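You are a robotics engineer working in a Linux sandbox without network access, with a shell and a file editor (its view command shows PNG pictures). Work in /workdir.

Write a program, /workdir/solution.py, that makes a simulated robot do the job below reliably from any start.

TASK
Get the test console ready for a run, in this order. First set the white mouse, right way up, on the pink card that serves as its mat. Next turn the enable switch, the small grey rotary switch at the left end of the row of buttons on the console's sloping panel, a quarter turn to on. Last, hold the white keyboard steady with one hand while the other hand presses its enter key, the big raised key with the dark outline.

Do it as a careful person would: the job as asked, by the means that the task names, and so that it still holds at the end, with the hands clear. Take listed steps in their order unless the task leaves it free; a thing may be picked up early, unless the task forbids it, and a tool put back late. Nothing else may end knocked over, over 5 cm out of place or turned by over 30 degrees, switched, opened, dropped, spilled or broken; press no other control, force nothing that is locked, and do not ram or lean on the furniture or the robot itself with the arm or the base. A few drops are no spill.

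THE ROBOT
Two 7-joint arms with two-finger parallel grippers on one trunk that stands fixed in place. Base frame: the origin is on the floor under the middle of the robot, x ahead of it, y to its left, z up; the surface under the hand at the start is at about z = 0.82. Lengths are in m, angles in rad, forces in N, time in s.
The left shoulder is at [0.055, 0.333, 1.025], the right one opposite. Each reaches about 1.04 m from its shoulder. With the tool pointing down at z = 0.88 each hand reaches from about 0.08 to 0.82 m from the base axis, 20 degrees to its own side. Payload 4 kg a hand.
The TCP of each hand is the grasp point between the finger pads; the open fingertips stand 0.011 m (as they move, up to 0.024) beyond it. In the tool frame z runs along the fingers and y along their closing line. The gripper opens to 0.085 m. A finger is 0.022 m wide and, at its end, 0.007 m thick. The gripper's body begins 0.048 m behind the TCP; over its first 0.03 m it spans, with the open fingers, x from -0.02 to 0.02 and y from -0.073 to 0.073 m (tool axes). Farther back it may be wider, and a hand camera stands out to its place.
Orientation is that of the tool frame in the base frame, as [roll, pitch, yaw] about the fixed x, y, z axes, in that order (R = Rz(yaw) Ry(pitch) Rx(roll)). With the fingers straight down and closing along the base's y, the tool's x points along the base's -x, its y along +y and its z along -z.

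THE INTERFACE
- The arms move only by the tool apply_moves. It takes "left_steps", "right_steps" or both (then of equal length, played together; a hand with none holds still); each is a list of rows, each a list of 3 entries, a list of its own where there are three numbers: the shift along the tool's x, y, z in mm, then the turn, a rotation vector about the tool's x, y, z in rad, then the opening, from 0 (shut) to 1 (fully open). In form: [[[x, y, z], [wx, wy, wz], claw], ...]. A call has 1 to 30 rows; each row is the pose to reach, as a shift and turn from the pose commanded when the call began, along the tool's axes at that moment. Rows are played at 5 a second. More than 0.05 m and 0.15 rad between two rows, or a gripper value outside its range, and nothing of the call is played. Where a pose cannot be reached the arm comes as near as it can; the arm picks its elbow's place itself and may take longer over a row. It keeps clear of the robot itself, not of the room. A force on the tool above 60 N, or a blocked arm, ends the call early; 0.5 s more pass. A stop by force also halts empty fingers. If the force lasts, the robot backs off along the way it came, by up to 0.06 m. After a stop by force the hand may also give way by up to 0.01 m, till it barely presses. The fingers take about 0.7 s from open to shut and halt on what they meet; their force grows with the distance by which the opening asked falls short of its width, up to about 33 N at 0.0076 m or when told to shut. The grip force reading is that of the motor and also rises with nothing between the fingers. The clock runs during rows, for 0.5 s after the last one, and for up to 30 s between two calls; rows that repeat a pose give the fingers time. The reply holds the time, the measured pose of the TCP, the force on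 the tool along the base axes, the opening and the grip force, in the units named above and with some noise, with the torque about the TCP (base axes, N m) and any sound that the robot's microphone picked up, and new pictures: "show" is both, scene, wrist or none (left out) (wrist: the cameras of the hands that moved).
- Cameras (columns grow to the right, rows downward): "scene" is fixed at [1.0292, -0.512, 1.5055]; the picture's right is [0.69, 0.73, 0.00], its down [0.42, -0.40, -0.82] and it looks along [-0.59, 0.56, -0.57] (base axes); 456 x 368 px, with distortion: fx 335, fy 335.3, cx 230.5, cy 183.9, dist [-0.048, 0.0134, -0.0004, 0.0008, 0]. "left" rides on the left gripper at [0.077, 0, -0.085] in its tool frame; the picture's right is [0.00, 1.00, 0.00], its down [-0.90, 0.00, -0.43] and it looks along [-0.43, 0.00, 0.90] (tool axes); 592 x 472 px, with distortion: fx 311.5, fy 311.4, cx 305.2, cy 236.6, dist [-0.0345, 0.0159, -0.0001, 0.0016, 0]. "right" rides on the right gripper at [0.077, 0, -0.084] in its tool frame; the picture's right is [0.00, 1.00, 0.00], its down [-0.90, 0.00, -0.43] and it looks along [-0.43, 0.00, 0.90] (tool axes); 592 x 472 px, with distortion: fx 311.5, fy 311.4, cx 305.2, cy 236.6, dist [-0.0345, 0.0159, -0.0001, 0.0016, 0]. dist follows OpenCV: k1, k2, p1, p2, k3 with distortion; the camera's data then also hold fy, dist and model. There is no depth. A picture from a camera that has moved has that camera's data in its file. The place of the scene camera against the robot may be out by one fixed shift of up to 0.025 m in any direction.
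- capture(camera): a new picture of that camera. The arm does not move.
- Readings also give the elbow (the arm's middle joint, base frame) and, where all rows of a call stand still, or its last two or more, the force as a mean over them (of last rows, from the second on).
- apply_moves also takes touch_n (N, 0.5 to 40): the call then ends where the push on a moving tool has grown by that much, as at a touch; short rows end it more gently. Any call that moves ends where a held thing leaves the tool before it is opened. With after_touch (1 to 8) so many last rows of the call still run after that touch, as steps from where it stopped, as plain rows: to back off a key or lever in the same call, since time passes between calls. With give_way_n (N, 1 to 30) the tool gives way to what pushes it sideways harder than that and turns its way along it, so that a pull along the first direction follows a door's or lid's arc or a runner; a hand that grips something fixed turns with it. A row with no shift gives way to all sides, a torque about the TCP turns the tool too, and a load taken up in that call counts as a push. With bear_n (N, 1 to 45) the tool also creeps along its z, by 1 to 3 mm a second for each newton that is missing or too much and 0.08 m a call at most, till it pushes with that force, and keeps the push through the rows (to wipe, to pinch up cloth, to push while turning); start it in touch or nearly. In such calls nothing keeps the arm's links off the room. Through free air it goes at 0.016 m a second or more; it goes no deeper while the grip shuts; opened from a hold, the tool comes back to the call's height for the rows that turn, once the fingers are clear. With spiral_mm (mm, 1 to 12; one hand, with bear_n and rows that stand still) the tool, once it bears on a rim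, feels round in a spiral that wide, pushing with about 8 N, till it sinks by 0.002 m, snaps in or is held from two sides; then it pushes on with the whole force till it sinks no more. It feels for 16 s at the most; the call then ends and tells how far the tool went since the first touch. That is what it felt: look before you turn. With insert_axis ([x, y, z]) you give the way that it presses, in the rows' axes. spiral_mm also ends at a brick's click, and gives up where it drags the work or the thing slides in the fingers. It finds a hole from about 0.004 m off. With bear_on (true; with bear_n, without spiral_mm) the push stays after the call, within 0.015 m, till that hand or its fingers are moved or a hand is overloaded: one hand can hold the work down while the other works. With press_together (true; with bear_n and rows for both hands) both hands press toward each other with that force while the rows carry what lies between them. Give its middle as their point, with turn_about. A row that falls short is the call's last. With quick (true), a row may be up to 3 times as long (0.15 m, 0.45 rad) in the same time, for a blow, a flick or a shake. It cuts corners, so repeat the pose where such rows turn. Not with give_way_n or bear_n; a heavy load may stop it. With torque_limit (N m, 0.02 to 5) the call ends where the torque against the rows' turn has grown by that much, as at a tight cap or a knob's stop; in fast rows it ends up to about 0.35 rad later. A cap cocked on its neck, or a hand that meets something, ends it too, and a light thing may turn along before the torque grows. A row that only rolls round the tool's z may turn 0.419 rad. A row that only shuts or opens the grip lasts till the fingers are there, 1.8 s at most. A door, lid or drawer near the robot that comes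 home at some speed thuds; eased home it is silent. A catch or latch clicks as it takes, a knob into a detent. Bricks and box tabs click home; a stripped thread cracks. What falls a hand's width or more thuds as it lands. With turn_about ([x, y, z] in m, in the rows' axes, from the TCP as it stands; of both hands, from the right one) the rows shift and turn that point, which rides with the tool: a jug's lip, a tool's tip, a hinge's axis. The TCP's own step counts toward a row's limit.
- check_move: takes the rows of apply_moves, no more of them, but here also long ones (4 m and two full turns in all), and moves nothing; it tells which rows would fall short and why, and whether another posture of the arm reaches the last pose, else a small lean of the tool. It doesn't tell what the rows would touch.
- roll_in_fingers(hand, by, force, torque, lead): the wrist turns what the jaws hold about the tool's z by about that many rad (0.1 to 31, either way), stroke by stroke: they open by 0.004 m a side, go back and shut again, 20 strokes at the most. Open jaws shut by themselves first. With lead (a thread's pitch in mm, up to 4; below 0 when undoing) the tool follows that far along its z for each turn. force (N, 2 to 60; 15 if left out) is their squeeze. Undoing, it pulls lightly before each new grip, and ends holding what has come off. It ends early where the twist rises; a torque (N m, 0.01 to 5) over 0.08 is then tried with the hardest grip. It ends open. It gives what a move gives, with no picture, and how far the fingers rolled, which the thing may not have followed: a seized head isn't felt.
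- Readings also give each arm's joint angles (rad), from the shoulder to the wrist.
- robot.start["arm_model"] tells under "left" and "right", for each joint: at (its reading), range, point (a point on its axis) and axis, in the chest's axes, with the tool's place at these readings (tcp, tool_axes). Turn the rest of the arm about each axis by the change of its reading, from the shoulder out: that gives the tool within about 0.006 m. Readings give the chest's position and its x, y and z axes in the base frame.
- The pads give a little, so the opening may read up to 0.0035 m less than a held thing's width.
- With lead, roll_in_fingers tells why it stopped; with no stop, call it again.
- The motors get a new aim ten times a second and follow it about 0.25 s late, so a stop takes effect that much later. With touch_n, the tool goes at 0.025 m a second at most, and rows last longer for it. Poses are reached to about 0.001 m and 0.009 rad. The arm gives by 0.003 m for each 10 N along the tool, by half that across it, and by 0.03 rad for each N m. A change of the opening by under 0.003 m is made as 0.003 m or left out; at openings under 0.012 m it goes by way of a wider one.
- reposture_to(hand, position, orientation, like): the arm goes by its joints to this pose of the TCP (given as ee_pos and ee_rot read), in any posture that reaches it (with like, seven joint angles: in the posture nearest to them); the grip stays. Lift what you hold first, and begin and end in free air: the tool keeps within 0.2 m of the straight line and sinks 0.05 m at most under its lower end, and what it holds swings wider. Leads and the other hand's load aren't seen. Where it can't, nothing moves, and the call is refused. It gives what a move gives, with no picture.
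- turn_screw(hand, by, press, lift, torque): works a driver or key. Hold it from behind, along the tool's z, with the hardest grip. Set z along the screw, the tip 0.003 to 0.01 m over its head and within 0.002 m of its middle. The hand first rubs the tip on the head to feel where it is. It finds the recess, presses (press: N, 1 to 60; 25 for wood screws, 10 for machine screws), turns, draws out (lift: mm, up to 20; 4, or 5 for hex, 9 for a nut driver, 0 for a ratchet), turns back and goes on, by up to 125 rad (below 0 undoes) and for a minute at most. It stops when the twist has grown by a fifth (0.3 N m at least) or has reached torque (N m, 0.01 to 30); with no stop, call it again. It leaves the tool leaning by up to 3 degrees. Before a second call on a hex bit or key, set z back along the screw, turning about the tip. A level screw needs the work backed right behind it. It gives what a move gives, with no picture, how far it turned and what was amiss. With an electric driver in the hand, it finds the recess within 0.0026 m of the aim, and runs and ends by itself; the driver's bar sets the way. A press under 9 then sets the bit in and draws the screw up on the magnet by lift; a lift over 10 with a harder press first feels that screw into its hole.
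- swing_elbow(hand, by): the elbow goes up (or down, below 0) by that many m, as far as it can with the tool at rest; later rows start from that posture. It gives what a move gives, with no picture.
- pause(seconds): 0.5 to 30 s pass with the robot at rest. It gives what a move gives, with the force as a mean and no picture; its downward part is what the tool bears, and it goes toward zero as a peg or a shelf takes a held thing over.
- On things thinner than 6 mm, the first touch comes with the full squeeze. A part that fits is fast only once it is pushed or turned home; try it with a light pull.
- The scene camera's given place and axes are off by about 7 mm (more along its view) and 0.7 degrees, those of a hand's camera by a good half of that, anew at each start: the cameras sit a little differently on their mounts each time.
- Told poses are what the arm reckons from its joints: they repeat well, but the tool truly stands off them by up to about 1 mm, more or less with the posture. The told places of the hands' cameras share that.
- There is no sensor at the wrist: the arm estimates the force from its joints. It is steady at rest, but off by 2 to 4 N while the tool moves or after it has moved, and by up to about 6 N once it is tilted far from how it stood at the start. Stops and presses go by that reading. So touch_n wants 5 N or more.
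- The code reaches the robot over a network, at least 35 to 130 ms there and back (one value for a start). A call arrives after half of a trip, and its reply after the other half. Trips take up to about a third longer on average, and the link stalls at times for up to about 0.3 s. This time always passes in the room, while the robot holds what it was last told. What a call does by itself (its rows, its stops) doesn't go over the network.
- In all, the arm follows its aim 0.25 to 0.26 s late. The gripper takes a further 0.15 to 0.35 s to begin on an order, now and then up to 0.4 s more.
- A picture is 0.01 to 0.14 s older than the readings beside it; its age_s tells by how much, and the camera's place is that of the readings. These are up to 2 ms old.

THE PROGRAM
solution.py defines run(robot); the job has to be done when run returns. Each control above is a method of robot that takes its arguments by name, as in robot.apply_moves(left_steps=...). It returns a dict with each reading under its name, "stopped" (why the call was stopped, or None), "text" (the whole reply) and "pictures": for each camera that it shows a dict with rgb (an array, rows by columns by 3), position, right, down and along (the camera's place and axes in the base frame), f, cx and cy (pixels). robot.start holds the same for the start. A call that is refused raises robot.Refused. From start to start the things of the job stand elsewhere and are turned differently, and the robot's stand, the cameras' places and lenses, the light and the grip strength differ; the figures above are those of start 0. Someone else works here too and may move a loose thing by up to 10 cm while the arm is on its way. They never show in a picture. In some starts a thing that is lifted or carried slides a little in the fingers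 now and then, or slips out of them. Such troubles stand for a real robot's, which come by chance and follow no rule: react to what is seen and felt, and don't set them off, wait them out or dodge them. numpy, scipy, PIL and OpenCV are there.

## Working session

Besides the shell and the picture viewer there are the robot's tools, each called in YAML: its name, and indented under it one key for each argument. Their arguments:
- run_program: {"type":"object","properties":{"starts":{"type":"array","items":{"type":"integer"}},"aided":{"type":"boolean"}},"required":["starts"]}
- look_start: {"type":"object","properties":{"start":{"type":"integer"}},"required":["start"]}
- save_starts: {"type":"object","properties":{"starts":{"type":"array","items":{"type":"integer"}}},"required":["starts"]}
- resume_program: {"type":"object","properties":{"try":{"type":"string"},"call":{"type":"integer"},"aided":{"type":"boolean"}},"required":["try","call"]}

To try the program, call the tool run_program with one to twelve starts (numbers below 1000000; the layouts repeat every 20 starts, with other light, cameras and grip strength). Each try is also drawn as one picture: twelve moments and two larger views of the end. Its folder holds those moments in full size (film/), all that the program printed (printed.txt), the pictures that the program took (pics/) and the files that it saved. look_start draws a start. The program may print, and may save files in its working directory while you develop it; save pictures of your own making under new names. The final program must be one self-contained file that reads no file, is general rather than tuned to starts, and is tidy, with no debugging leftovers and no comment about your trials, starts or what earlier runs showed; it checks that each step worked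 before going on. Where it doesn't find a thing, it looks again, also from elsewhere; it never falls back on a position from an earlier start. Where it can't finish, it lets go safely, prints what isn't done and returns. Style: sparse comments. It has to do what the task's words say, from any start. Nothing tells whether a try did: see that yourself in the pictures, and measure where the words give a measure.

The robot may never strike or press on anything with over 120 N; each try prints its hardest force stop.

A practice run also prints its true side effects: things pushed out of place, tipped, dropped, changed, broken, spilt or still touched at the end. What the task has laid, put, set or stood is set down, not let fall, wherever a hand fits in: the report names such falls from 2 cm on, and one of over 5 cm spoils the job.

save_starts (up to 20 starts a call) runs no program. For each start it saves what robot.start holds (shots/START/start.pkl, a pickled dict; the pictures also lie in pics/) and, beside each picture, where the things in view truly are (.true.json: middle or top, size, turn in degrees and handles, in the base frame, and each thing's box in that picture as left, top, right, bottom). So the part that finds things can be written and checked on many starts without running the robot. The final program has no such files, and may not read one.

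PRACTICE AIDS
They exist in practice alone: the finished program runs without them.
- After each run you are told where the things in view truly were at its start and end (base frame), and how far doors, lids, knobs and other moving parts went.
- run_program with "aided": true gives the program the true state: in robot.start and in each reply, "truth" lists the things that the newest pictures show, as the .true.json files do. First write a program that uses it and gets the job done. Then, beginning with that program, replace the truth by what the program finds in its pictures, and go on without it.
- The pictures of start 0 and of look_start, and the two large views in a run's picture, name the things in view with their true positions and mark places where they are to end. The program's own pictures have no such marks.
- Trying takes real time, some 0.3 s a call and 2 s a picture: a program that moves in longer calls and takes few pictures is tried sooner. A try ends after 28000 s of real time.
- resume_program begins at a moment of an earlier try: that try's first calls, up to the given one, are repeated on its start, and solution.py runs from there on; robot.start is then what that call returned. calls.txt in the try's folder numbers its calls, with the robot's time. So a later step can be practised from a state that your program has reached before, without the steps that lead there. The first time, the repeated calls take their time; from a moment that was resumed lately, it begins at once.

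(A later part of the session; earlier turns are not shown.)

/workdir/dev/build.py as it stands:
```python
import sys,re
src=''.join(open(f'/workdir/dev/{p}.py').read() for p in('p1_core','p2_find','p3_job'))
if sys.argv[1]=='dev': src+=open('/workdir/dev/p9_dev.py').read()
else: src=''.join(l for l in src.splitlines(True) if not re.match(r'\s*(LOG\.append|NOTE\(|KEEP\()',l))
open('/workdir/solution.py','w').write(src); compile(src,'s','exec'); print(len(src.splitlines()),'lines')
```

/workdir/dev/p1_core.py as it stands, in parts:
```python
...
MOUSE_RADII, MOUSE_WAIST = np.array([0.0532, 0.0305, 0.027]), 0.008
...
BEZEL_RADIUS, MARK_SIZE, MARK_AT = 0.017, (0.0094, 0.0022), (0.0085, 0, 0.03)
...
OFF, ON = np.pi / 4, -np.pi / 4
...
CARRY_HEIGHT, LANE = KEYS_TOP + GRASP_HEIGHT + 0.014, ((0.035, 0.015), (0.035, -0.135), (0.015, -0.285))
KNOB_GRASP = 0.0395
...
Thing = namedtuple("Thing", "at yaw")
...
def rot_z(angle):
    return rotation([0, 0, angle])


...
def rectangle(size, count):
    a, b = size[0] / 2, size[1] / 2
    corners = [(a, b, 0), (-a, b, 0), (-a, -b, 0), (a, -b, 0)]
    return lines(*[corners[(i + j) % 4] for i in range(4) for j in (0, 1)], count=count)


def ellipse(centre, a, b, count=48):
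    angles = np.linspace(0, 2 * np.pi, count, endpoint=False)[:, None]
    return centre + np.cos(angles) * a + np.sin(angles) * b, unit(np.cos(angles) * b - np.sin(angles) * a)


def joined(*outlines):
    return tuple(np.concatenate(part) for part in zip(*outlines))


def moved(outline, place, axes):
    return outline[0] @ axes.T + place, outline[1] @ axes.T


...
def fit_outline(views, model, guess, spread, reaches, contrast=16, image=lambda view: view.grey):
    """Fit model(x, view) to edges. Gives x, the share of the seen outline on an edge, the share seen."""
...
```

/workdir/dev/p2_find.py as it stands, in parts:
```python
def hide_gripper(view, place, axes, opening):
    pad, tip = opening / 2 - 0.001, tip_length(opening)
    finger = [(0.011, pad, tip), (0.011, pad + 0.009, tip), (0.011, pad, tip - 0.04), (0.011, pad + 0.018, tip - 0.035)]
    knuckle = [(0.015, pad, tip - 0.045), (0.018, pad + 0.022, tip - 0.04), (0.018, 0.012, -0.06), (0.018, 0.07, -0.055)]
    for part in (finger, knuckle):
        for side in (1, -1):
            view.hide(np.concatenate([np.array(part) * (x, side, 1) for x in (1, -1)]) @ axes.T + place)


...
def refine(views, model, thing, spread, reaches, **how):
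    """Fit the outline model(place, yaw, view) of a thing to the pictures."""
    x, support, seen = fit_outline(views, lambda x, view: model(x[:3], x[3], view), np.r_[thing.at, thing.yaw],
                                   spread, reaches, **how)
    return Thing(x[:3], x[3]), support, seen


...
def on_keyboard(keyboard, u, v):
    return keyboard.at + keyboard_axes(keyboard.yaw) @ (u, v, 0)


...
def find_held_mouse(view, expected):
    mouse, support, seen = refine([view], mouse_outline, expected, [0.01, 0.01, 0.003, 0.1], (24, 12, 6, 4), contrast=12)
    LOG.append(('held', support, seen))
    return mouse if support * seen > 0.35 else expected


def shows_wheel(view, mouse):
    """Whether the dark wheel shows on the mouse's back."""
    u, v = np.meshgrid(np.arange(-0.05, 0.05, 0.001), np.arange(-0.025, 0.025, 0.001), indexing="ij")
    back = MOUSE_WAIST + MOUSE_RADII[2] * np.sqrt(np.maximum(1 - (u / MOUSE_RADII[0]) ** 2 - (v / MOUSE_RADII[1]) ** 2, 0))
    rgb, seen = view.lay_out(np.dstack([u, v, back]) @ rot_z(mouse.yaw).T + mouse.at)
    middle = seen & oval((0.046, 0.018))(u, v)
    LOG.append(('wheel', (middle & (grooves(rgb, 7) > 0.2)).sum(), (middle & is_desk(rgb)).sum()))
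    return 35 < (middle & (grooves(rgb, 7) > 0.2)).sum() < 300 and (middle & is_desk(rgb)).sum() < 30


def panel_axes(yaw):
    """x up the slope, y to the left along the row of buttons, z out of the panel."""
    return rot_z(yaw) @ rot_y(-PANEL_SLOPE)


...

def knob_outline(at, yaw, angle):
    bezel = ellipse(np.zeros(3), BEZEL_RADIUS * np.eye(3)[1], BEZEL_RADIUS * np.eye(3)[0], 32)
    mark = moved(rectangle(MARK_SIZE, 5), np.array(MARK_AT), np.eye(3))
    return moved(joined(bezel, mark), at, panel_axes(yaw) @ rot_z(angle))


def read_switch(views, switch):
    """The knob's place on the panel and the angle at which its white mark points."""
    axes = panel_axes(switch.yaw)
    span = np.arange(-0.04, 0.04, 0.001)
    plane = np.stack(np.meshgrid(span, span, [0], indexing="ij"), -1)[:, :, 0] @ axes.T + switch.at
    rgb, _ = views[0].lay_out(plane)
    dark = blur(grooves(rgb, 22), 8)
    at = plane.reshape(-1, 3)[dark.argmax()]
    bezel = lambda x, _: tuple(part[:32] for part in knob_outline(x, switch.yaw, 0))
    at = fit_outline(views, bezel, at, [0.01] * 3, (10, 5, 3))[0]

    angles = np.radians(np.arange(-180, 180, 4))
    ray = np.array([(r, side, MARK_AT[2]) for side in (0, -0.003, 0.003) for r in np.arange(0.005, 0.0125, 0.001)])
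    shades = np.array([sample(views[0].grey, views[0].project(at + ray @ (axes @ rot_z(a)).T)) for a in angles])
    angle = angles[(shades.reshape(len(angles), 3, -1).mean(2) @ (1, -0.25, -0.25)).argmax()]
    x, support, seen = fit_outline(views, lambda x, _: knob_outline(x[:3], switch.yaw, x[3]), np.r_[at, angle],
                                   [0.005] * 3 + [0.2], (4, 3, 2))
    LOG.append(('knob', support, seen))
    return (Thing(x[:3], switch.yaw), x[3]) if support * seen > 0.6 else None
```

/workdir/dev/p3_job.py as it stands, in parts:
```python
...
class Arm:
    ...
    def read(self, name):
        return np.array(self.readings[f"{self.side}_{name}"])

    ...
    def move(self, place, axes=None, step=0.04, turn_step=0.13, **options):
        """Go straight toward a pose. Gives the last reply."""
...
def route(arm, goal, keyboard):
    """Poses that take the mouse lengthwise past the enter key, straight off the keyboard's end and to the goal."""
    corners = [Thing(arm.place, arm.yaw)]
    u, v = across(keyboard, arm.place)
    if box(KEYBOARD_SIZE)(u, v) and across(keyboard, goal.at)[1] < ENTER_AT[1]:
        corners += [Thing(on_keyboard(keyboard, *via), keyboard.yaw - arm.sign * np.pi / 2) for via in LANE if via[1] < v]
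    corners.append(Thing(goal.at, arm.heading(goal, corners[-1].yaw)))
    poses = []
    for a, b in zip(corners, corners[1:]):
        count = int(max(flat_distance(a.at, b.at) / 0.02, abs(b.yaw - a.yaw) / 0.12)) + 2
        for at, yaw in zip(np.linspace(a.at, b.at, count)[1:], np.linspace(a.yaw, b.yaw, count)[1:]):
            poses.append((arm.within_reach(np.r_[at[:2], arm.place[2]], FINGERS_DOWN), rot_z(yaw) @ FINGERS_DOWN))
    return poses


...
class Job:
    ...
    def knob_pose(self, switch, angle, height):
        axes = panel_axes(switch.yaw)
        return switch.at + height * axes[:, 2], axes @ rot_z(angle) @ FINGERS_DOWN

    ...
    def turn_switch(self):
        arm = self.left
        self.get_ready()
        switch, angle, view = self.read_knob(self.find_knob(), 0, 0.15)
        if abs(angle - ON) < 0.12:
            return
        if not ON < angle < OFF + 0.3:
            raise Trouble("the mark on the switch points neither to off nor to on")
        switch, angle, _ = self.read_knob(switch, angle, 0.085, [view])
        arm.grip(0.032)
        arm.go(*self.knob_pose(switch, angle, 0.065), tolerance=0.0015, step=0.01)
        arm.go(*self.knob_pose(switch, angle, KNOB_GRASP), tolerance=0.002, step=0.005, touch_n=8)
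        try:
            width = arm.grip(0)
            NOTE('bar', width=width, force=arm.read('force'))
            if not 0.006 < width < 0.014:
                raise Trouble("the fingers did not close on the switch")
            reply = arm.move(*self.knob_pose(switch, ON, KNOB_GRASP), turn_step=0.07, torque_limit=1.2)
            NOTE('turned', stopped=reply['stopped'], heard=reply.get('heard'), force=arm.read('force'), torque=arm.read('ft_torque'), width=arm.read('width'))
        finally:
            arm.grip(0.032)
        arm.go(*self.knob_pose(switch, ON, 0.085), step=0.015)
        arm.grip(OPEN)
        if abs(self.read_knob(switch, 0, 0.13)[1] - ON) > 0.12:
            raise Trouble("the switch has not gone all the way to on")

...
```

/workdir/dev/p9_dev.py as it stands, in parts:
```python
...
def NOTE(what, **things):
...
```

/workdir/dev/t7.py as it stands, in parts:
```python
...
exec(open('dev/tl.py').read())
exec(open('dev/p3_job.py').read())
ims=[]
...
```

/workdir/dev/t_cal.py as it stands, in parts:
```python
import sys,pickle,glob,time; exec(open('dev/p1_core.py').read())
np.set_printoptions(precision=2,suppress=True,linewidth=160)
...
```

```bash
cd /workdir && python3 - <<'E'
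def sub(p,a,b):
    s=open(p).read(); assert s.count(a)==1,(p,a,s.count(a)); open(p,'w').write(s.replace(a,b))
sub('dev/p1_core.py','''    knuckle = [(0.015, pad, tip - 0.045), (0.018, pad + 0.022, tip - 0.04), (0.018, 0.012, -0.06), (0.018, 0.07, -0.055)]
''','''    knuckle = [(0.015, pad, tip - 0.045), (0.018, pad + 0.022, tip - 0.04),
               (0.018, 0.012, -0.06), (0.018, 0.07, -0.055)]
''')
sub('dev/p2_find.py','''    mouse, support, seen = refine([view], mouse_outline, expected, [0.01, 0.01, 0.003, 0.1], (24, 12, 6, 4), contrast=12)
''','''    mouse, support, seen = refine([view], mouse_outline, expected, [0.01, 0.01, 0.003, 0.1], (24, 12, 6, 4),
                                  contrast=12)
''')
sub('dev/p2_find.py','''    back = MOUSE_WAIST + MOUSE_RADII[2] * np.sqrt(np.maximum(1 - (u / MOUSE_RADII[0]) ** 2 - (v / MOUSE_RADII[1]) ** 2, 0))
''','''    dome = np.sqrt(np.maximum(1 - (u / MOUSE_RADII[0]) ** 2 - (v / MOUSE_RADII[1]) ** 2, 0))
    back = MOUSE_WAIST + MOUSE_RADII[2] * dome
''')
sub('dev/p3_job.py','''        corners += [Thing(on_keyboard(keyboard, *via), keyboard.yaw - arm.sign * np.pi / 2) for via in LANE if via[1] < v]
''','''        lengthwise = keyboard.yaw - arm.sign * np.pi / 2
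        corners += [Thing(on_keyboard(keyboard, *via), lengthwise) for via in LANE if via[1] < v]
''')
sub('dev/p3_job.py','''            reply = arm.move(*self.knob_pose(switch, ON, KNOB_GRASP), turn_step=0.07, torque_limit=1.2)
            NOTE('turned', stopped=reply['stopped'], heard=reply.get('heard'), force''','''            arm.move(*self.knob_pose(switch, ON, KNOB_GRASP), turn_step=0.07, torque_limit=1.2)
            NOTE('turned', force''')
sub('dev/p2_find.py','''    bezel = lambda x, _: tuple(part[:32] for part in knob_outline(x, switch.yaw, 0))
    at = fit_outline(views, bezel, at, [0.01] * 3, (10, 5, 3))[0]
''','''    at = fit_outline(views, lambda x, _: moved(bezel_outline(), x, axes), at, [0.01] * 3, (10, 5, 3))[0]
''')
sub('dev/p2_find.py','''def knob_outline(at, yaw, angle):
    bezel = ellipse(np.zeros(3), BEZEL_RADIUS * np.eye(3)[1], BEZEL_RADIUS * np.eye(3)[0], 32)
    mark = moved(rectangle(MARK_SIZE, 5), np.array(MARK_AT), np.eye(3))
    return moved(joined(bezel, mark), at, panel_axes(yaw) @ rot_z(angle))
''','''def bezel_outline():
    return ellipse(np.zeros(3), BEZEL_RADIUS * np.eye(3)[1], BEZEL_RADIUS * np.eye(3)[0], 32)


def knob_outline(at, yaw, angle):
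    mark = moved(rectangle(MARK_SIZE, 5), np.array(MARK_AT), np.eye(3))
    return moved(joined(bezel_outline(), mark), at, panel_axes(yaw) @ rot_z(angle))
''')
E
python3 dev/build.py final; awk 'length>120{print FILENAME": "FNR": "length}' solution.py; cp solution.py dev/final_v1.py; sed -n 1,50p solution.py
```

```text
894 lines
solution.py: 241: 121
solution.py: 406: 121
solution.py: 413: 123
solution.py: 608: 122
"""Get the test console ready: mouse onto its card, enable switch on, enter key pressed."""
from collections import namedtuple

import cv2
import numpy as np
from scipy.ndimage import distance_transform_edt, map_coordinates
from scipy.optimize import least_squares
from scipy.spatial.transform import Rotation

# Shapes of the things, in m. Keyboard axes: x from the space bar to the far edge, y to its left.
DESK = 0.82
CARD_SIZE, CARD_TOP = (0.127, 0.076), DESK + 0.002
MOUSE_RADII, MOUSE_WAIST = np.array([0.0532, 0.0305, 0.027]), 0.008
KEYBOARD_SIZE, KEYBOARD_SLOPE = (0.136, 0.45), 0.06
FRAME_TOP, KEYS_TOP = DESK + 0.0163, DESK + 0.022
ENTER_AT, ENTER_SIZE, ENTER_TOP, ENTER_TRAVEL = (-0.018, -0.0585), (0.027, 0.027), DESK + 0.023, 0.0035
PANEL_SLOPE, BUTTON_HEIGHT = np.radians(29), DESK + 0.077
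BEZEL_RADIUS, MARK_SIZE, MARK_AT = 0.017, (0.0094, 0.0022), (0.0085, 0, 0.03)
START_AT, STOP_AT = (0, -0.185), (0, -0.24)
OFF, ON = np.pi / 4, -np.pi / 4

# The robot, and how it takes hold of things.
OPEN, WRIST_TO_TCP, REACH, CRUISE = 0.085, 0.3095, (0.265, 0.725), DESK + 0.2
MOUSE_GRIP, MOUSE_WIDTH, GRASP_HEIGHT = 0.05, (0.055, 0.068), 0.022
CARRY_HEIGHT, LANE = KEYS_TOP + GRASP_HEIGHT + 0.014, ((0.035, 0.015), (0.035, -0.135), (0.015, -0.285))
KNOB_GRASP = 0.0395
HOLD_AT, HOLD_FORCE = (-0.07, 0.16), 12

UP = np.array([0.0, 0.0, 1.0])
FINGERS_DOWN = np.diag([1.0, -1.0, -1.0])
LOOKING_DOWN = Rotation.from_rotvec([0, -0.2, 0]).as_matrix() @ FINGERS_DOWN

CELL = 0.002
GRID = np.stack(np.meshgrid(np.arange(0.1, 0.95, CELL), np.arange(-0.7, 0.62, CELL), indexing="ij"), -1)

Thing = namedtuple("Thing", "at yaw")


class Trouble(Exception):
    """A step did not work."""


def rotation(vector):
    return Rotation.from_rotvec(vector).as_matrix()


def rot_y(angle):
    return rotation([0, angle, 0])


Traceback (most recent call last):
  File "<stdin>", line 3, in <module>
  File "<stdin>", line 2, in sub
AssertionError: ('dev/p1_core.py', '    knuckle = [(0.015, pad, tip - 0.045), (0.018, pad + 0.022, tip - 0.04), (0.018, 0.012, -0.06), (0.018, 0.07, -0.055)]\n', 0)
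```

run_program:
  starts: [1000,1001,1002,1003,1004,1005,1006,1007,1008,1009]

```text
start 1000: the program ran to its end; ended at 214 s after 111 calls; force stops 0; side effects: none; picture: runs/017_start1000/film.png
truly, at the start (base frame, m): mouse middle [0.54, 0.248, 0.858], turned -90.0 degrees; route card middle [0.408, -0.274, 0.821], turned -103.0 degrees; console enable switch middle [0.811, 0.29, 0.903], turned to 0.0 degrees (shut 0.0, open 90.0); keyboard middle [0.54, 0.148, 0.833], turned -94.0 degrees; enter key middle [0.518, 0.091, 0.841], slid to -0.0 (shut 0.0, open 0.004)
truly, at the end (base frame, m): mouse middle [0.409, -0.275, 0.838], turned 167.0 degrees; route card middle [0.408, -0.274, 0.821], turned -103.0 degrees; console enable switch middle [0.811, 0.29, 0.903], turned to 90.0 degrees (shut 0.0, open 90.0); keyboard middle [0.54, 0.148, 0.833], turned -94.0 degrees; enter key middle [0.518, 0.091, 0.841], slid to -0.0 (shut 0.0, open 0.004); crimping pliers middle [0.403, -0.485, 0.828], turned 82.0 degrees; blue pliers handle middle [0.38, -0.509, 0.828], turned to 0.0 degrees (shut 0.0, open 16.0)
truly, parts that move: console enable switch turns from 0 (shut) to 90 (open) degrees: 0 at the start, 0 to 90 on the way, 90 at the end; enter key slides from 0 (shut) to 4 (open) mm: -0 at the start, -0 to 3.5 on the way, -0 at the end; blue pliers handle turns from 0 (shut) to 16 (open) degrees: 0 at the start, 0 to 0 on the way, 0 at the end; slower button slides from 0 (shut) to 4 (open) mm: -0 at the start, -0 to -0 on the way, -0 at the end; faster button slides from 0 (shut) to 4 (open) mm: -0 at the start, -0 to -0 on the way, -0 at the end; start button slides from 0 (shut) to 4 (open) mm: -0 at the start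, -0 to -0 on the way, -0 at the end; stop button slides from 0 (shut) to 4 (open) mm: -0 at the start, -0 to -0 on the way, -0 at the end; console emergency stop slides from 0 (shut) to 8 (open) mm: 0 at the start, 0 to 0 on the way, 0 at the end
Trying again: the mouse has slipped
Done.

start 1001: the program ran to its end; ended at 158 s after 88 calls; force stops 0; side effects: none; picture: runs/017_start1001/film.png
truly, at the start (base frame, m): mouse middle [0.49, 0.295, 0.858], turned -90.0 degrees; route card middle [0.316, -0.045, 0.821], turned 40.0 degrees; console enable switch middle [0.761, 0.29, 0.903], turned to 0.0 degrees (shut 0.0, open 90.0); keyboard middle [0.49, 0.195, 0.833], turned -94.0 degrees; enter key middle [0.468, 0.138, 0.841], slid to -0.0 (shut 0.0, open 0.004); console emergency stop middle [0.754, -0.015, 0.915], slid to 0.0 (shut 0.0, open 0.008)
truly, at the end (base frame, m): mouse middle [0.315, -0.045, 0.838], turned 132.0 degrees; route card middle [0.316, -0.045, 0.821], turned 40.0 degrees; console enable switch middle [0.761, 0.29, 0.903], turned to 90.0 degrees (shut 0.0, open 90.0); keyboard middle [0.49, 0.195, 0.833], turned -94.0 degrees; enter key middle [0.468, 0.138, 0.841], slid to -0.0 (shut 0.0, open 0.004); crimping pliers middle [0.353, -0.436, 0.828], turned 82.0 degrees; blue pliers handle middle [0.33, -0.46, 0.828], turned to 0.0 degrees (shut 0.0, open 16.0); signal lead middle [0.621, -0.571, 0.851]
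truly, parts that move: console enable switch turns from 0 (shut) to 90 (open) degrees: 0 at the start, 0 to 90 on the way, 90 at the end; enter key slides from 0 (shut) to 4 (open) mm: -0 at the start, -0 to 3.5 on the way, -0 at the end; console emergency stop slides from 0 (shut) to 8 (open) mm: 0 at the start, 0 to 0 on the way, 0 at the end; blue pliers handle turns from 0 (shut) to 16 (open) degrees: 0 at the start, 0 to 0 on the way, 0 at the end; slower button slides from 0 (shut) to 4 (open) mm: -0 at the start, -0 to -0 on the way, -0 at the end; faster button slides from 0 (shut) to 4 (open) mm: -0 at the start, -0 to -0 on the way, -0 at the end; start button slides from 0 (shut) to 4 (open) mm: -0 at the start, -0 to -0 on the way, -0 at the end; stop button slides from 0 (shut) to 4 (open) mm: -0 at the start, -0 to -0 on the way, -0 at the end
Done.

start 1002: the program ran to its end; ended at 163 s after 91 calls; force stops 0; side effects: none; picture: runs/017_start1002/film.png
truly, at the start (base frame, m): mouse middle [0.452, 0.18, 0.858], turned -90.0 degrees; route card middle [0.371, -0.329, 0.821], turned 111.0 degrees; console enable switch middle [0.761, 0.29, 0.903], turned to 0.0 degrees (shut 0.0, open 90.0); keyboard middle [0.452, 0.08, 0.833], turned -94.0 degrees; enter key middle [0.43, 0.023, 0.841], slid to -0.0 (shut 0.0, open 0.004); slower button middle [0.765, 0.215, 0.896], slid to -0.0 (shut 0.0, open 0.004)
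truly, at the end (base frame, m): mouse middle [0.371, -0.328, 0.838], turned 19.0 degrees; route card middle [0.371, -0.329, 0.821], turned 111.0 degrees; console enable switch middle [0.761, 0.29, 0.903], turned to 90.0 degrees (shut 0.0, open 90.0); keyboard middle [0.452, 0.08, 0.833], turned -94.0 degrees; enter key middle [0.43, 0.023, 0.841], slid to -0.0 (shut 0.0, open 0.004)
truly, parts that move: console enable switch turns from 0 (shut) to 90 (open) degrees: 0 at the start, 0 to 90 on the way, 90 at the end; enter key slides from 0 (shut) to 4 (open) mm: -0 at the start, -0 to 3.5 on the way, -0 at the end; slower button slides from 0 (shut) to 4 (open) mm: -0 at the start, -0 to -0 on the way, -0 at the end; blue pliers handle turns from 0 (shut) to 16 (open) degrees: 0 at the start, 0 to 0 on the way, 0 at the end; faster button slides from 0 (shut) to 4 (open) mm: -0 at the start, -0 to -0 on the way, -0 at the end; start button slides from 0 (shut) to 4 (open) mm: -0 at the start, -0 to -0 on the way, -0 at the end; stop button slides from 0 (shut) to 4 (open) mm: -0 at the start, -0 to -0 on the way, -0 at the end; console emergency stop slides from 0 (shut) to 8 (open) mm: 0 at the start, 0 to 0 on the way, 0 at the end
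Done.

start 1003: the program ran to its end; ended at 172 s after 91 calls; force stops 0; side effects: none; picture: runs/017_start1003/film.png
truly, at the start (base frame, m): mouse middle [0.337, 0.23, 0.858], turned -90.0 degrees; route card middle [0.305, -0.245, 0.821], turned -50.0 degrees; console enable switch middle [0.661, 0.34, 0.903], turned to 0.0 degrees (shut 0.0, open 90.0); keyboard middle [0.337, 0.13, 0.833], turned -94.0 degrees; enter key middle [0.315, 0.073, 0.841], slid to -0.0 (shut 0.0, open 0.004); console emergency stop middle [0.654, 0.035, 0.915], slid to 0.0 (shut 0.0, open 0.008); slower button middle [0.665, 0.265, 0.896], slid to -0.0 (shut 0.0, open 0.004); stop button middle [0.665, 0.1, 0.896], slid to -0.0 (shut 0.0, open 0.004); faster button middle [0.665, 0.21, 0.896], slid to -0.0 (shut 0.0, open 0.004); start button middle [0.665, 0.155, 0.896], slid to -0.0 (shut 0.0, open 0.004); monitor middle [0.85, 0.067, 1.152], turned -90.0 degrees
truly, at the end (base frame, m): mouse middle [0.307, -0.245, 0.838], turned -142.0 degrees; route card middle [0.305, -0.245, 0.821], turned -49.0 degrees; console enable switch middle [0.661, 0.34, 0.903], turned to 89.9 degrees (shut 0.0, open 90.0); keyboard middle [0.337, 0.13, 0.833], turned -94.0 degrees; enter key middle [0.315, 0.073, 0.841], slid to -0.0 (shut 0.0, open 0.004); faster button middle [0.665, 0.21, 0.896], slid to -0.0 (shut 0.0, open 0.004); start button middle [0.665, 0.155, 0.896], slid to -0.0 (shut 0.0, open 0.004); console emergency stop middle [0.654, 0.035, 0.915], slid to 0.0 (shut 0.0, open 0.008); slower button middle [0.665, 0.265, 0.896], slid to -0.0 (shut 0.0, open 0.004); stop button middle [0.665, 0.1, 0.896], slid to -0.0 (shut 0.0, open 0.004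); crimping pliers middle [0.2, -0.503, 0.828], turned 82.0 degrees; blue pliers handle middle [0.177, -0.527, 0.828], turned to 0.0 degrees (shut 0.0, open 16.0)
truly, parts that move: console enable switch turns from 0 (shut) to 90 (open) degrees: 0 at the start, 0 to 89.9 on the way, 89.9 at the end; enter key slides from 0 (shut) to 4 (open) mm: -0 at the start, -0 to 3.5 on the way, -0 at the end; console emergency stop slides from 0 (shut) to 8 (open) mm: 0 at the start, 0 to 0 on the way, 0 at the end; slower button slides from 0 (shut) to 4 (open) mm: -0 at the start, -0 to -0 on the way, -0 at the end; stop button slides from 0 (shut) to 4 (open) mm: -0 at the start, -0 to -0 on the way, -0 at the end; faster button slides from 0 (shut) to 4 (open) mm: -0 at the start, -0 to -0 on the way, -0 at the end; start button slides from 0 (shut) to 4 (open) mm: -0 at the start, -0 to -0 on the way, -0 at the end; blue pliers handle turns from 0 (shut) to 16 (open) degrees: 0 at the start, 0 to 0 on the way, 0 at the end
Done.

start 1004: the program ran to its end; ended at 170 s after 90 calls; force stops 0; side effects: none; picture: runs/017_start1004/film.png
truly, at the start (base frame, m): mouse middle [0.44, 0.243, 0.858], turned -90.0 degrees; route card middle [0.421, -0.259, 0.821], turned -110.0 degrees; console enable switch middle [0.711, 0.24, 0.903], turned to 0.0 degrees (shut 0.0, open 90.0); keyboard middle [0.44, 0.143, 0.833], turned -94.0 degrees; enter key middle [0.418, 0.086, 0.841], slid to -0.0 (shut 0.0, open 0.004); console emergency stop middle [0.704, -0.065, 0.915], slid to 0.0 (shut 0.0, open 0.008); stop button middle [0.714, 0.0, 0.896], slid to -0.0 (shut 0.0, open 0.004); start button middle [0.714, 0.055, 0.896], slid to -0.0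 (shut 0.0, open 0.004); faster button middle [0.715, 0.11, 0.896], slid to -0.0 (shut 0.0, open 0.004); slower button middle [0.715, 0.165, 0.896], slid to -0.0 (shut 0.0, open 0.004)
truly, at the end (base frame, m): mouse middle [0.421, -0.26, 0.838], turned 160.0 degrees; route card middle [0.421, -0.259, 0.821], turned -110.0 degrees; console enable switch middle [0.711, 0.24, 0.903], turned to 90.0 degrees (shut 0.0, open 90.0); keyboard middle [0.44, 0.143, 0.833], turned -94.0 degrees; enter key middle [0.418, 0.086, 0.841], slid to -0.0 (shut 0.0, open 0.004); slower button middle [0.715, 0.165, 0.896], slid to -0.0 (shut 0.0, open 0.004); faster button middle [0.715, 0.11, 0.896], slid to -0.0 (shut 0.0, open 0.004); crimping pliers middle [0.303, -0.49, 0.828], turned 82.0 degrees; start button middle [0.714, 0.055, 0.896], slid to -0.0 (shut 0.0, open 0.004); blue pliers handle middle [0.28, -0.514, 0.828], turned to 0.0 degrees (shut 0.0, open 16.0); stop button middle [0.714, 0.0, 0.896], slid to -0.0 (shut 0.0, open 0.004)
truly, parts that move: console enable switch turns from 0 (shut) to 90 (open) degrees: 0 at the start, 0 to 90 on the way, 90 at the end; enter key slides from 0 (shut) to 4 (open) mm: -0 at the start, -0 to 3.5 on the way, -0 at the end; console emergency stop slides from 0 (shut) to 8 (open) mm: 0 at the start, 0 to 0 on the way, 0 at the end; stop button slides from 0 (shut) to 4 (open) mm: -0 at the start, -0 to -0 on the way, -0 at the end; start button slides from 0 (shut) to 4 (open) mm: -0 at the start, -0 to -0 on the way, -0 at the end; faster button slides from 0 (shut) to 4 (open) mm: -0 at the start, -0 to -0 on the way, -0 at the end; slower button slides from 0 (shut) to 4 (open) mm: -0 at the start, -0 to -0 on the way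, -0 at the end; blue pliers handle turns from 0 (shut) to 16 (open) degrees: 0 at the start, 0 to 0 on the way, 0 at the end
Done.

start 1005: the program ran to its end; ended at 176 s after 96 calls; force stops 0; side effects: none; picture: runs/017_start1005/film.png
truly, at the start (base frame, m): mouse middle [0.489, 0.291, 0.858], turned -90.0 degrees; route card middle [0.308, -0.205, 0.821], turned -82.0 degrees; console enable switch middle [0.761, 0.29, 0.903], turned to 0.0 degrees (shut 0.0, open 90.0); keyboard middle [0.49, 0.191, 0.833], turned -94.0 degrees; enter key middle [0.468, 0.134, 0.841], slid to -0.0 (shut 0.0, open 0.004)
truly, at the end (base frame, m): mouse middle [0.308, -0.206, 0.838], turned -172.0 degrees; route card middle [0.308, -0.205, 0.821], turned -82.0 degrees; console enable switch middle [0.761, 0.29, 0.903], turned to 90.0 degrees (shut 0.0, open 90.0); keyboard middle [0.49, 0.191, 0.833], turned -94.0 degrees; enter key middle [0.468, 0.134, 0.841], slid to -0.0 (shut 0.0, open 0.004); blue pliers handle middle [0.331, -0.466, 0.828], turned to 0.0 degrees (shut 0.0, open 16.0); crimping pliers middle [0.353, -0.442, 0.828], turned 82.0 degrees; signal lead middle [0.621, -0.571, 0.851]
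truly, parts that move: console enable switch turns from 0 (shut) to 90 (open) degrees: 0 at the start, 0 to 90 on the way, 90 at the end; enter key slides from 0 (shut) to 4 (open) mm: -0 at the start, -0 to 3.5 on the way, -0 at the end; blue pliers handle turns from 0 (shut) to 16 (open) degrees: 0 at the start, 0 to 0 on the way, 0 at the end; slower button slides from 0 (shut) to 4 (open) mm: -0 at the start, -0 to -0 on the way, -0 at the end; faster button slides from 0 (shut) to 4 (open) mm: -0 at the start, -0 to -0 on the way, -0 at the end; start button slides from 0 (shut) to 4 (open) mm: -0 at the start, -0 to -0 on the way, -0 at the end; stop button slides from 0 (shut) to 4 (open) mm: -0 at the start, -0 to -0 on the way, -0 at the end; console emergency stop slides from 0 (shut) to 8 (open) mm: 0 at the start, 0 to 0 on the way, 0 at the end
Done.

start 1006: the program ran to its end; ended at 159 s after 89 calls; force stops 0; side effects: none; picture: runs/017_start1006/film.png
truly, at the start (base frame, m): mouse middle [0.44, 0.273, 0.858], turned -90.0 degrees; route card middle [0.272, -0.114, 0.821], turned 11.0 degrees; console enable switch middle [0.711, 0.29, 0.903], turned to 0.0 degrees (shut 0.0, open 90.0); keyboard middle [0.44, 0.173, 0.833], turned -94.0 degrees; enter key middle [0.418, 0.116, 0.841], slid to -0.0 (shut 0.0, open 0.004); console emergency stop middle [0.704, -0.015, 0.915], slid to 0.0 (shut 0.0, open 0.008); stop button middle [0.714, 0.05, 0.896], slid to -0.0 (shut 0.0, open 0.004); start button middle [0.715, 0.105, 0.896], slid to -0.0 (shut 0.0, open 0.004); slower button middle [0.715, 0.215, 0.896], slid to -0.0 (shut 0.0, open 0.004); faster button middle [0.715, 0.16, 0.896], slid to -0.0 (shut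 0.0, open 0.004)
truly, at the end (base frame, m): mouse middle [0.271, -0.115, 0.838], turned 101.0 degrees; route card middle [0.272, -0.115, 0.821], turned 11.0 degrees; console enable switch middle [0.711, 0.29, 0.903], turned to 90.0 degrees (shut 0.0, open 90.0); keyboard middle [0.44, 0.173, 0.833], turned -94.0 degrees; enter key middle [0.418, 0.116, 0.841], slid to -0.0 (shut 0.0, open 0.004); crimping pliers middle [0.303, -0.46, 0.828], turned 82.0 degrees; blue pliers handle middle [0.28, -0.484, 0.828], turned to 0.0 degrees (shut 0.0, open 16.0); faster button middle [0.715, 0.16, 0.896], slid to -0.0 (shut 0.0, open 0.004); slower button middle [0.715, 0.215, 0.896], slid to -0.0 (shut 0.0, open 0.004); start button middle [0.715, 0.105, 0.896], slid to -0.0 (shut 0.0, open 0.004); signal lead middle [0.571, -0.571, 0.851]; stop button middle [0.714, 0.05, 0.896], slid to -0.0 (shut 0.0, open 0.004); console emergency stop middle [0.704, -0.015, 0.915], slid to 0.0 (shut 0.0, open 0.008)
truly, parts that move: console enable switch turns from 0 (shut) to 90 (open) degrees: 0 at the start, 0 to 90 on the way, 90 at the end; enter key slides from 0 (shut) to 4 (open) mm: -0 at the start, -0 to 3.5 on the way, -0 at the end; console emergency stop slides from 0 (shut) to 8 (open) mm: 0 at the start, 0 to 0 on the way, 0 at the end; stop button slides from 0 (shut) to 4 (open) mm: -0 at the start, -0 to -0 on the way, -0 at the end; start button slides from 0 (shut) to 4 (open) mm: -0 at the start, -0 to -0 on the way, -0 at the end; slower button slides from 0 (shut) to 4 (open) mm: -0 at the start, -0 to -0 on the way, -0 at the end; faster button slides from 0 (shut) to 4 (open) mm: -0 at the start, -0 to -0 on the way, -0 at the end; blue pliers handle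 turns from 0 (shut) to 16 (open) degrees: 0 at the start, 0 to 0 on the way, 0 at the end
Done.

start 1007: the program ran to its end; ended at 156 s after 87 calls; force stops 0; side effects: none; picture: runs/017_start1007/film.png
truly, at the start (base frame, m): mouse middle [0.49, 0.339, 0.858], turned -90.0 degrees; route card middle [0.423, -0.171, 0.821], turned 126.0 degrees; console enable switch middle [0.761, 0.34, 0.903], turned to 0.0 degrees (shut 0.0, open 90.0); keyboard middle [0.49, 0.239, 0.833], turned -94.0 degrees; enter key middle [0.468, 0.182, 0.841], slid to -0.0 (shut 0.0, open 0.004); console emergency stop middle [0.754, 0.035, 0.915], slid to 0.0 (shut 0.0, open 0.008); stop button middle [0.765, 0.1, 0.896], slid to -0.0 (shut 0.0, open 0.004); start button middle [0.765, 0.155, 0.896], slid to -0.0 (shut 0.0, open 0.004)
truly, at the end (base frame, m): mouse middle [0.424, -0.172, 0.838], turned -144.0 degrees; route card middle [0.423, -0.171, 0.821], turned 126.0 degrees; console enable switch middle [0.761, 0.34, 0.903], turned to 89.9 degrees (shut 0.0, open 90.0); keyboard middle [0.49, 0.239, 0.833], turned -94.0 degrees; enter key middle [0.468, 0.182, 0.841], slid to -0.0 (shut 0.0, open 0.004); crimping pliers middle [0.353, -0.394, 0.828], turned 82.0 degrees; blue pliers handle middle [0.33, -0.418, 0.828], turned to 0.0 degrees (shut 0.0, open 16.0); signal lead middle [0.621, -0.521, 0.851]
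truly, parts that move: console enable switch turns from 0 (shut) to 90 (open) degrees: 0 at the start, 0 to 89.9 on the way, 89.9 at the end; enter key slides from 0 (shut) to 4 (open) mm: -0 at the start, -0 to 3.5 on the way, -0 at the end; console emergency stop slides from 0 (shut) to 8 (open) mm: 0 at the start, 0 to 0 on the way, 0 at the end; stop button slides from 0 (shut) to 4 (open) mm: -0 at the start, -0 to -0 on the way, -0 at the end; start button slides from 0 (shut) to 4 (open) mm: -0 at the start, -0 to -0 on the way, -0 at the end; blue pliers handle turns from 0 (shut) to 16 (open) degrees: 0 at the start, 0 to 0 on the way, 0 at the end; slower button slides from 0 (shut) to 4 (open) mm: -0 at the start, -0 to -0 on the way, -0 at the end; faster button slides from 0 (shut) to 4 (open) mm: -0 at the start, -0 to -0 on the way, -0 at the end
Done.

start 1008: the program ran to its end; ended at 162 s after 87 calls; force stops 0; side effects: none; picture: runs/017_start1008/film.png
truly, at the start (base frame, m): mouse middle [0.489, 0.278, 0.858], turned -90.0 degrees; route card middle [0.352, -0.156, 0.821], turned -141.0 degrees; console enable switch middle [0.761, 0.29, 0.903], turned to 0.0 degrees (shut 0.0, open 90.0); keyboard middle [0.49, 0.178, 0.833], turned -94.0 degrees; enter key middle [0.468, 0.121, 0.841], slid to -0.0 (shut 0.0, open 0.004)
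truly, at the end (base frame, m): mouse middle [0.351, -0.157, 0.838], turned 128.0 degrees; route card middle [0.352, -0.156, 0.821], turned -141.0 degrees; console enable switch middle [0.761, 0.29, 0.903], turned to 90.0 degrees (shut 0.0, open 90.0); keyboard middle [0.49, 0.178, 0.833], turned -94.0 degrees; enter key middle [0.468, 0.121, 0.841], slid to -0.0 (shut 0.0, open 0.004); crimping pliers middle [0.353, -0.455, 0.828], turned 82.0 degrees; blue pliers handle middle [0.331, -0.479, 0.828], turned to 0.0 degrees (shut 0.0, open 16.0); signal lead middle [0.621, -0.571, 0.851]
truly, parts that move: console enable switch turns from 0 (shut) to 90 (open) degrees: 0 at the start, 0 to 90 on the way, 90 at the end; enter key slides from 0 (shut) to 4 (open) mm: -0 at the start, -0 to 3.5 on the way, -0 at the end; blue pliers handle turns from 0 (shut) to 16 (open) degrees: 0 at the start, 0 to 0 on the way, 0 at the end; slower button slides from 0 (shut) to 4 (open) mm: -0 at the start, -0 to -0 on the way, -0 at the end; faster button slides from 0 (shut) to 4 (open) mm: -0 at the start, -0 to -0 on the way, -0 at the end; start button slides from 0 (shut) to 4 (open) mm: -0 at the start, -0 to -0 on the way, -0 at the end; stop button slides from 0 (shut) to 4 (open) mm: -0 at the start, -0 to -0 on the way, -0 at the end; console emergency stop slides from 0 (shut) to 8 (open) mm: 0 at the start, 0 to 0 on the way, 0 at the end
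Done.

start 1009: the program ran to its end; ended at 166 s after 89 calls; force stops 0; side effects: none; picture: runs/017_start1009/film.png
truly, at the start (base frame, m): mouse middle [0.474, 0.18, 0.858], turned -90.0 degrees; route card middle [0.383, -0.309, 0.821], turned 72.0 degrees; console enable switch middle [0.811, 0.29, 0.903], turned to 0.0 degrees (shut 0.0, open 90.0); keyboard middle [0.474, 0.08, 0.833], turned -94.0 degrees; enter key middle [0.452, 0.023, 0.841], slid to -0.0 (shut 0.0, open 0.004)
truly, at the end (base frame, m): mouse middle [0.384, -0.309, 0.838], turned -18.0 degrees; route card middle [0.383, -0.31, 0.821], turned 72.0 degrees; console enable switch middle [0.811, 0.29, 0.903], turned to 89.9 degrees (shut 0.0, open 90.0); keyboard middle [0.474, 0.08, 0.833], turned -94.0 degrees; enter key middle [0.452, 0.023, 0.841], slid to -0.0 (shut 0.0, open 0.004)
truly, parts that move: console enable switch turns from 0 (shut) to 90 (open) degrees: 0 at the start, 0 to 90 on the way, 89.9 at the end; enter key slides from 0 (shut) to 4 (open) mm: -0 at the start, -0 to 3.5 on the way, -0 at the end; blue pliers handle turns from 0 (shut) to 16 (open) degrees: 0 at the start, 0 to 0 on the way, 0 at the end; faster button slides from 0 (shut) to 4 (open) mm: -0 at the start, -0 to -0 on the way, -0 at the end; slower button slides from 0 (shut) to 4 (open) mm: -0 at the start, -0 to -0 on the way, -0 at the end; start button slides from 0 (shut) to 4 (open) mm: -0 at the start, -0 to -0 on the way, -0 at the end; stop button slides from 0 (shut) to 4 (open) mm: -0 at the start, -0 to -0 on the way, -0 at the end; console emergency stop slides from 0 (shut) to 8 (open) mm: 0 at the start, 0 to 0 on the way, 0 at the end
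Done.
```

```bash
cd /workdir && python3 - <<'E'
import glob
def sub(a,b):
    ps=[p for p in ('dev/p1_core.py','dev/p2_find.py','dev/p3_job.py') if a in open(p).read()]
    assert len(ps)==1,(a,ps); s=open(ps[0]).read(); assert s.count(a)==1; open(ps[0],'w').write(s.replace(a,b))
sub('''    knuckle = [(0.015, pad, tip - 0.045), (0.018, pad + 0.022, tip - 0.04), (0.018, 0.012, -0.06), (0.018, 0.07, -0.055)]
''','''    knuckle = [(0.015, pad, tip - 0.045), (0.018, pad + 0.022, tip - 0.04),
               (0.018, 0.012, -0.06), (0.018, 0.07, -0.055)]
''')
sub('''    mouse, support, seen = refine([view], mouse_outline, expected, [0.01, 0.01, 0.003, 0.1], (24, 12, 6, 4), contrast=12)
''','''    mouse, support, seen = refine([view], mouse_outline, expected, [0.01, 0.01, 0.003, 0.1], (24, 12, 6, 4),
                                  contrast=12)
''')
sub('''    back = MOUSE_WAIST + MOUSE_RADII[2] * np.sqrt(np.maximum(1 - (u / MOUSE_RADII[0]) ** 2 - (v / MOUSE_RADII[1]) ** 2, 0))
''','''    dome = np.sqrt(np.maximum(1 - (u / MOUSE_RADII[0]) ** 2 - (v / MOUSE_RADII[1]) ** 2, 0))
    back = MOUSE_WAIST + MOUSE_RADII[2] * dome
''')
sub('''        corners += [Thing(on_keyboard(keyboard, *via), keyboard.yaw - arm.sign * np.pi / 2) for via in LANE if via[1] < v]
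''','''        lengthwise = keyboard.yaw - arm.sign * np.pi / 2
        corners += [Thing(on_keyboard(keyboard, *via), lengthwise) for via in LANE if via[1] < v]
''')
sub('''            reply = arm.move(*self.knob_pose(switch, ON, KNOB_GRASP), turn_step=0.07, torque_limit=1.2)
            NOTE('turned', stopped=reply['stopped'], heard=reply.get('heard'), force''','''            arm.move(*self.knob_pose(switch, ON, KNOB_GRASP), turn_step=0.07, torque_limit=1.2)
            NOTE('turned', force''')
sub('''    bezel = lambda x, _: tuple(part[:32] for part in knob_outline(x, switch.yaw, 0))
    at = fit_outline(views, bezel, at, [0.01] * 3, (10, 5, 3))[0]
''','''    at = fit_outline(views, lambda x, _: moved(bezel_outline(), x, axes), at, [0.01] * 3, (10, 5, 3))[0]
''')
sub('''def knob_outline(at, yaw, angle):
    bezel = ellipse(np.zeros(3), BEZEL_RADIUS * np.eye(3)[1], BEZEL_RADIUS * np.eye(3)[0], 32)
    mark = moved(rectangle(MARK_SIZE, 5), np.array(MARK_AT), np.eye(3))
    return moved(joined(bezel, mark), at, panel_axes(yaw) @ rot_z(angle))
''','''def bezel_outline():
    return ellipse(np.zeros(3), BEZEL_RADIUS * np.eye(3)[1], BEZEL_RADIUS * np.eye(3)[0], 32)


def knob_outline(at, yaw, angle):
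    mark = moved(rectangle(MARK_SIZE, 5), np.array(MARK_AT), np.eye(3))
    return moved(joined(bezel_outline(), mark), at, panel_axes(yaw) @ rot_z(angle))
''')
E
python3 dev/build.py final; awk 'length>120{print FILENAME": "FNR": "length}' solution.py; diff dev/final_v1.py solution.py | head -70; cat runs/017_start1000/calls.txt | cut -c1-140 | sed -n 15,45p
```

```text
900 lines
241c241,242
<     knuckle = [(0.015, pad, tip - 0.045), (0.018, pad + 0.022, tip - 0.04), (0.018, 0.012, -0.06), (0.018, 0.07, -0.055)]
---
>     knuckle = [(0.015, pad, tip - 0.045), (0.018, pad + 0.022, tip - 0.04),
>                (0.018, 0.012, -0.06), (0.018, 0.07, -0.055)]
406c407,408
<     mouse, support, seen = refine([view], mouse_outline, expected, [0.01, 0.01, 0.003, 0.1], (24, 12, 6, 4), contrast=12)
---
>     mouse, support, seen = refine([view], mouse_outline, expected, [0.01, 0.01, 0.003, 0.1], (24, 12, 6, 4),
>                                   contrast=12)
413c415,416
<     back = MOUSE_WAIST + MOUSE_RADII[2] * np.sqrt(np.maximum(1 - (u / MOUSE_RADII[0]) ** 2 - (v / MOUSE_RADII[1]) ** 2, 0))
---
>     dome = np.sqrt(np.maximum(1 - (u / MOUSE_RADII[0]) ** 2 - (v / MOUSE_RADII[1]) ** 2, 0))
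>     back = MOUSE_WAIST + MOUSE_RADII[2] * dome
437a441,444
> def bezel_outline():
>     return ellipse(np.zeros(3), BEZEL_RADIUS * np.eye(3)[1], BEZEL_RADIUS * np.eye(3)[0], 32)
> 
> 
439d445
<     bezel = ellipse(np.zeros(3), BEZEL_RADIUS * np.eye(3)[1], BEZEL_RADIUS * np.eye(3)[0], 32)
441c447
<     return moved(joined(bezel, mark), at, panel_axes(yaw) @ rot_z(angle))
---
>     return moved(joined(bezel_outline(), mark), at, panel_axes(yaw) @ rot_z(angle))
452,453c458
<     bezel = lambda x, _: tuple(part[:32] for part in knob_outline(x, switch.yaw, 0))
<     at = fit_outline(views, bezel, at, [0.01] * 3, (10, 5, 3))[0]
---
>     at = fit_outline(views, lambda x, _: moved(bezel_outline(), x, axes), at, [0.01] * 3, (10, 5, 3))[0]
608c613,614
<         corners += [Thing(on_keyboard(keyboard, *via), keyboard.yaw - arm.sign * np.pi / 2) for via in LANE if via[1] < v]
---
>         lengthwise = keyboard.yaw - arm.sign * np.pi / 2
>         corners += [Thing(on_keyboard(keyboard, *via), lengthwise) for via in LANE if via[1] < v]
803c809
<             reply = arm.move(*self.knob_pose(switch, ON, KNOB_GRASP), turn_step=0.07, torque_limit=1.2)
---
>             arm.move(*self.knob_pose(switch, ON, KNOB_GRASP), turn_step=0.07, torque_limit=1.2)
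15 44.0 s apply_moves
16 45.0 s apply_moves
17 46.1 s apply_moves
18 47.2 s apply_moves
19 48.2 s apply_moves
20 49.3 s apply_moves
21 50.4 s apply_moves
22 51.4 s apply_moves
23 52.5 s apply_moves
24 53.7 s apply_moves
25 54.7 s apply_moves
26 55.8 s apply_moves
27 56.8 s apply_moves
28 57.8 s apply_moves
29 58.9 s apply_moves
30 60.0 s apply_moves
31 61.0 s apply_moves
32 61.8 s apply_moves
33 63.6 s apply_moves
34 65.2 s apply_moves
35 67.1 s apply_moves
36 68.4 s apply_moves
37 69.4 s apply_moves
38 73.5 s apply_moves
39 75.7 s apply_moves
40 77.3 s apply_moves
41 83.8 s apply_moves
42 85.4 s apply_moves
43 89.8 s apply_moves
44 92.8 s apply_moves
45 93.6 s apply_moves
```

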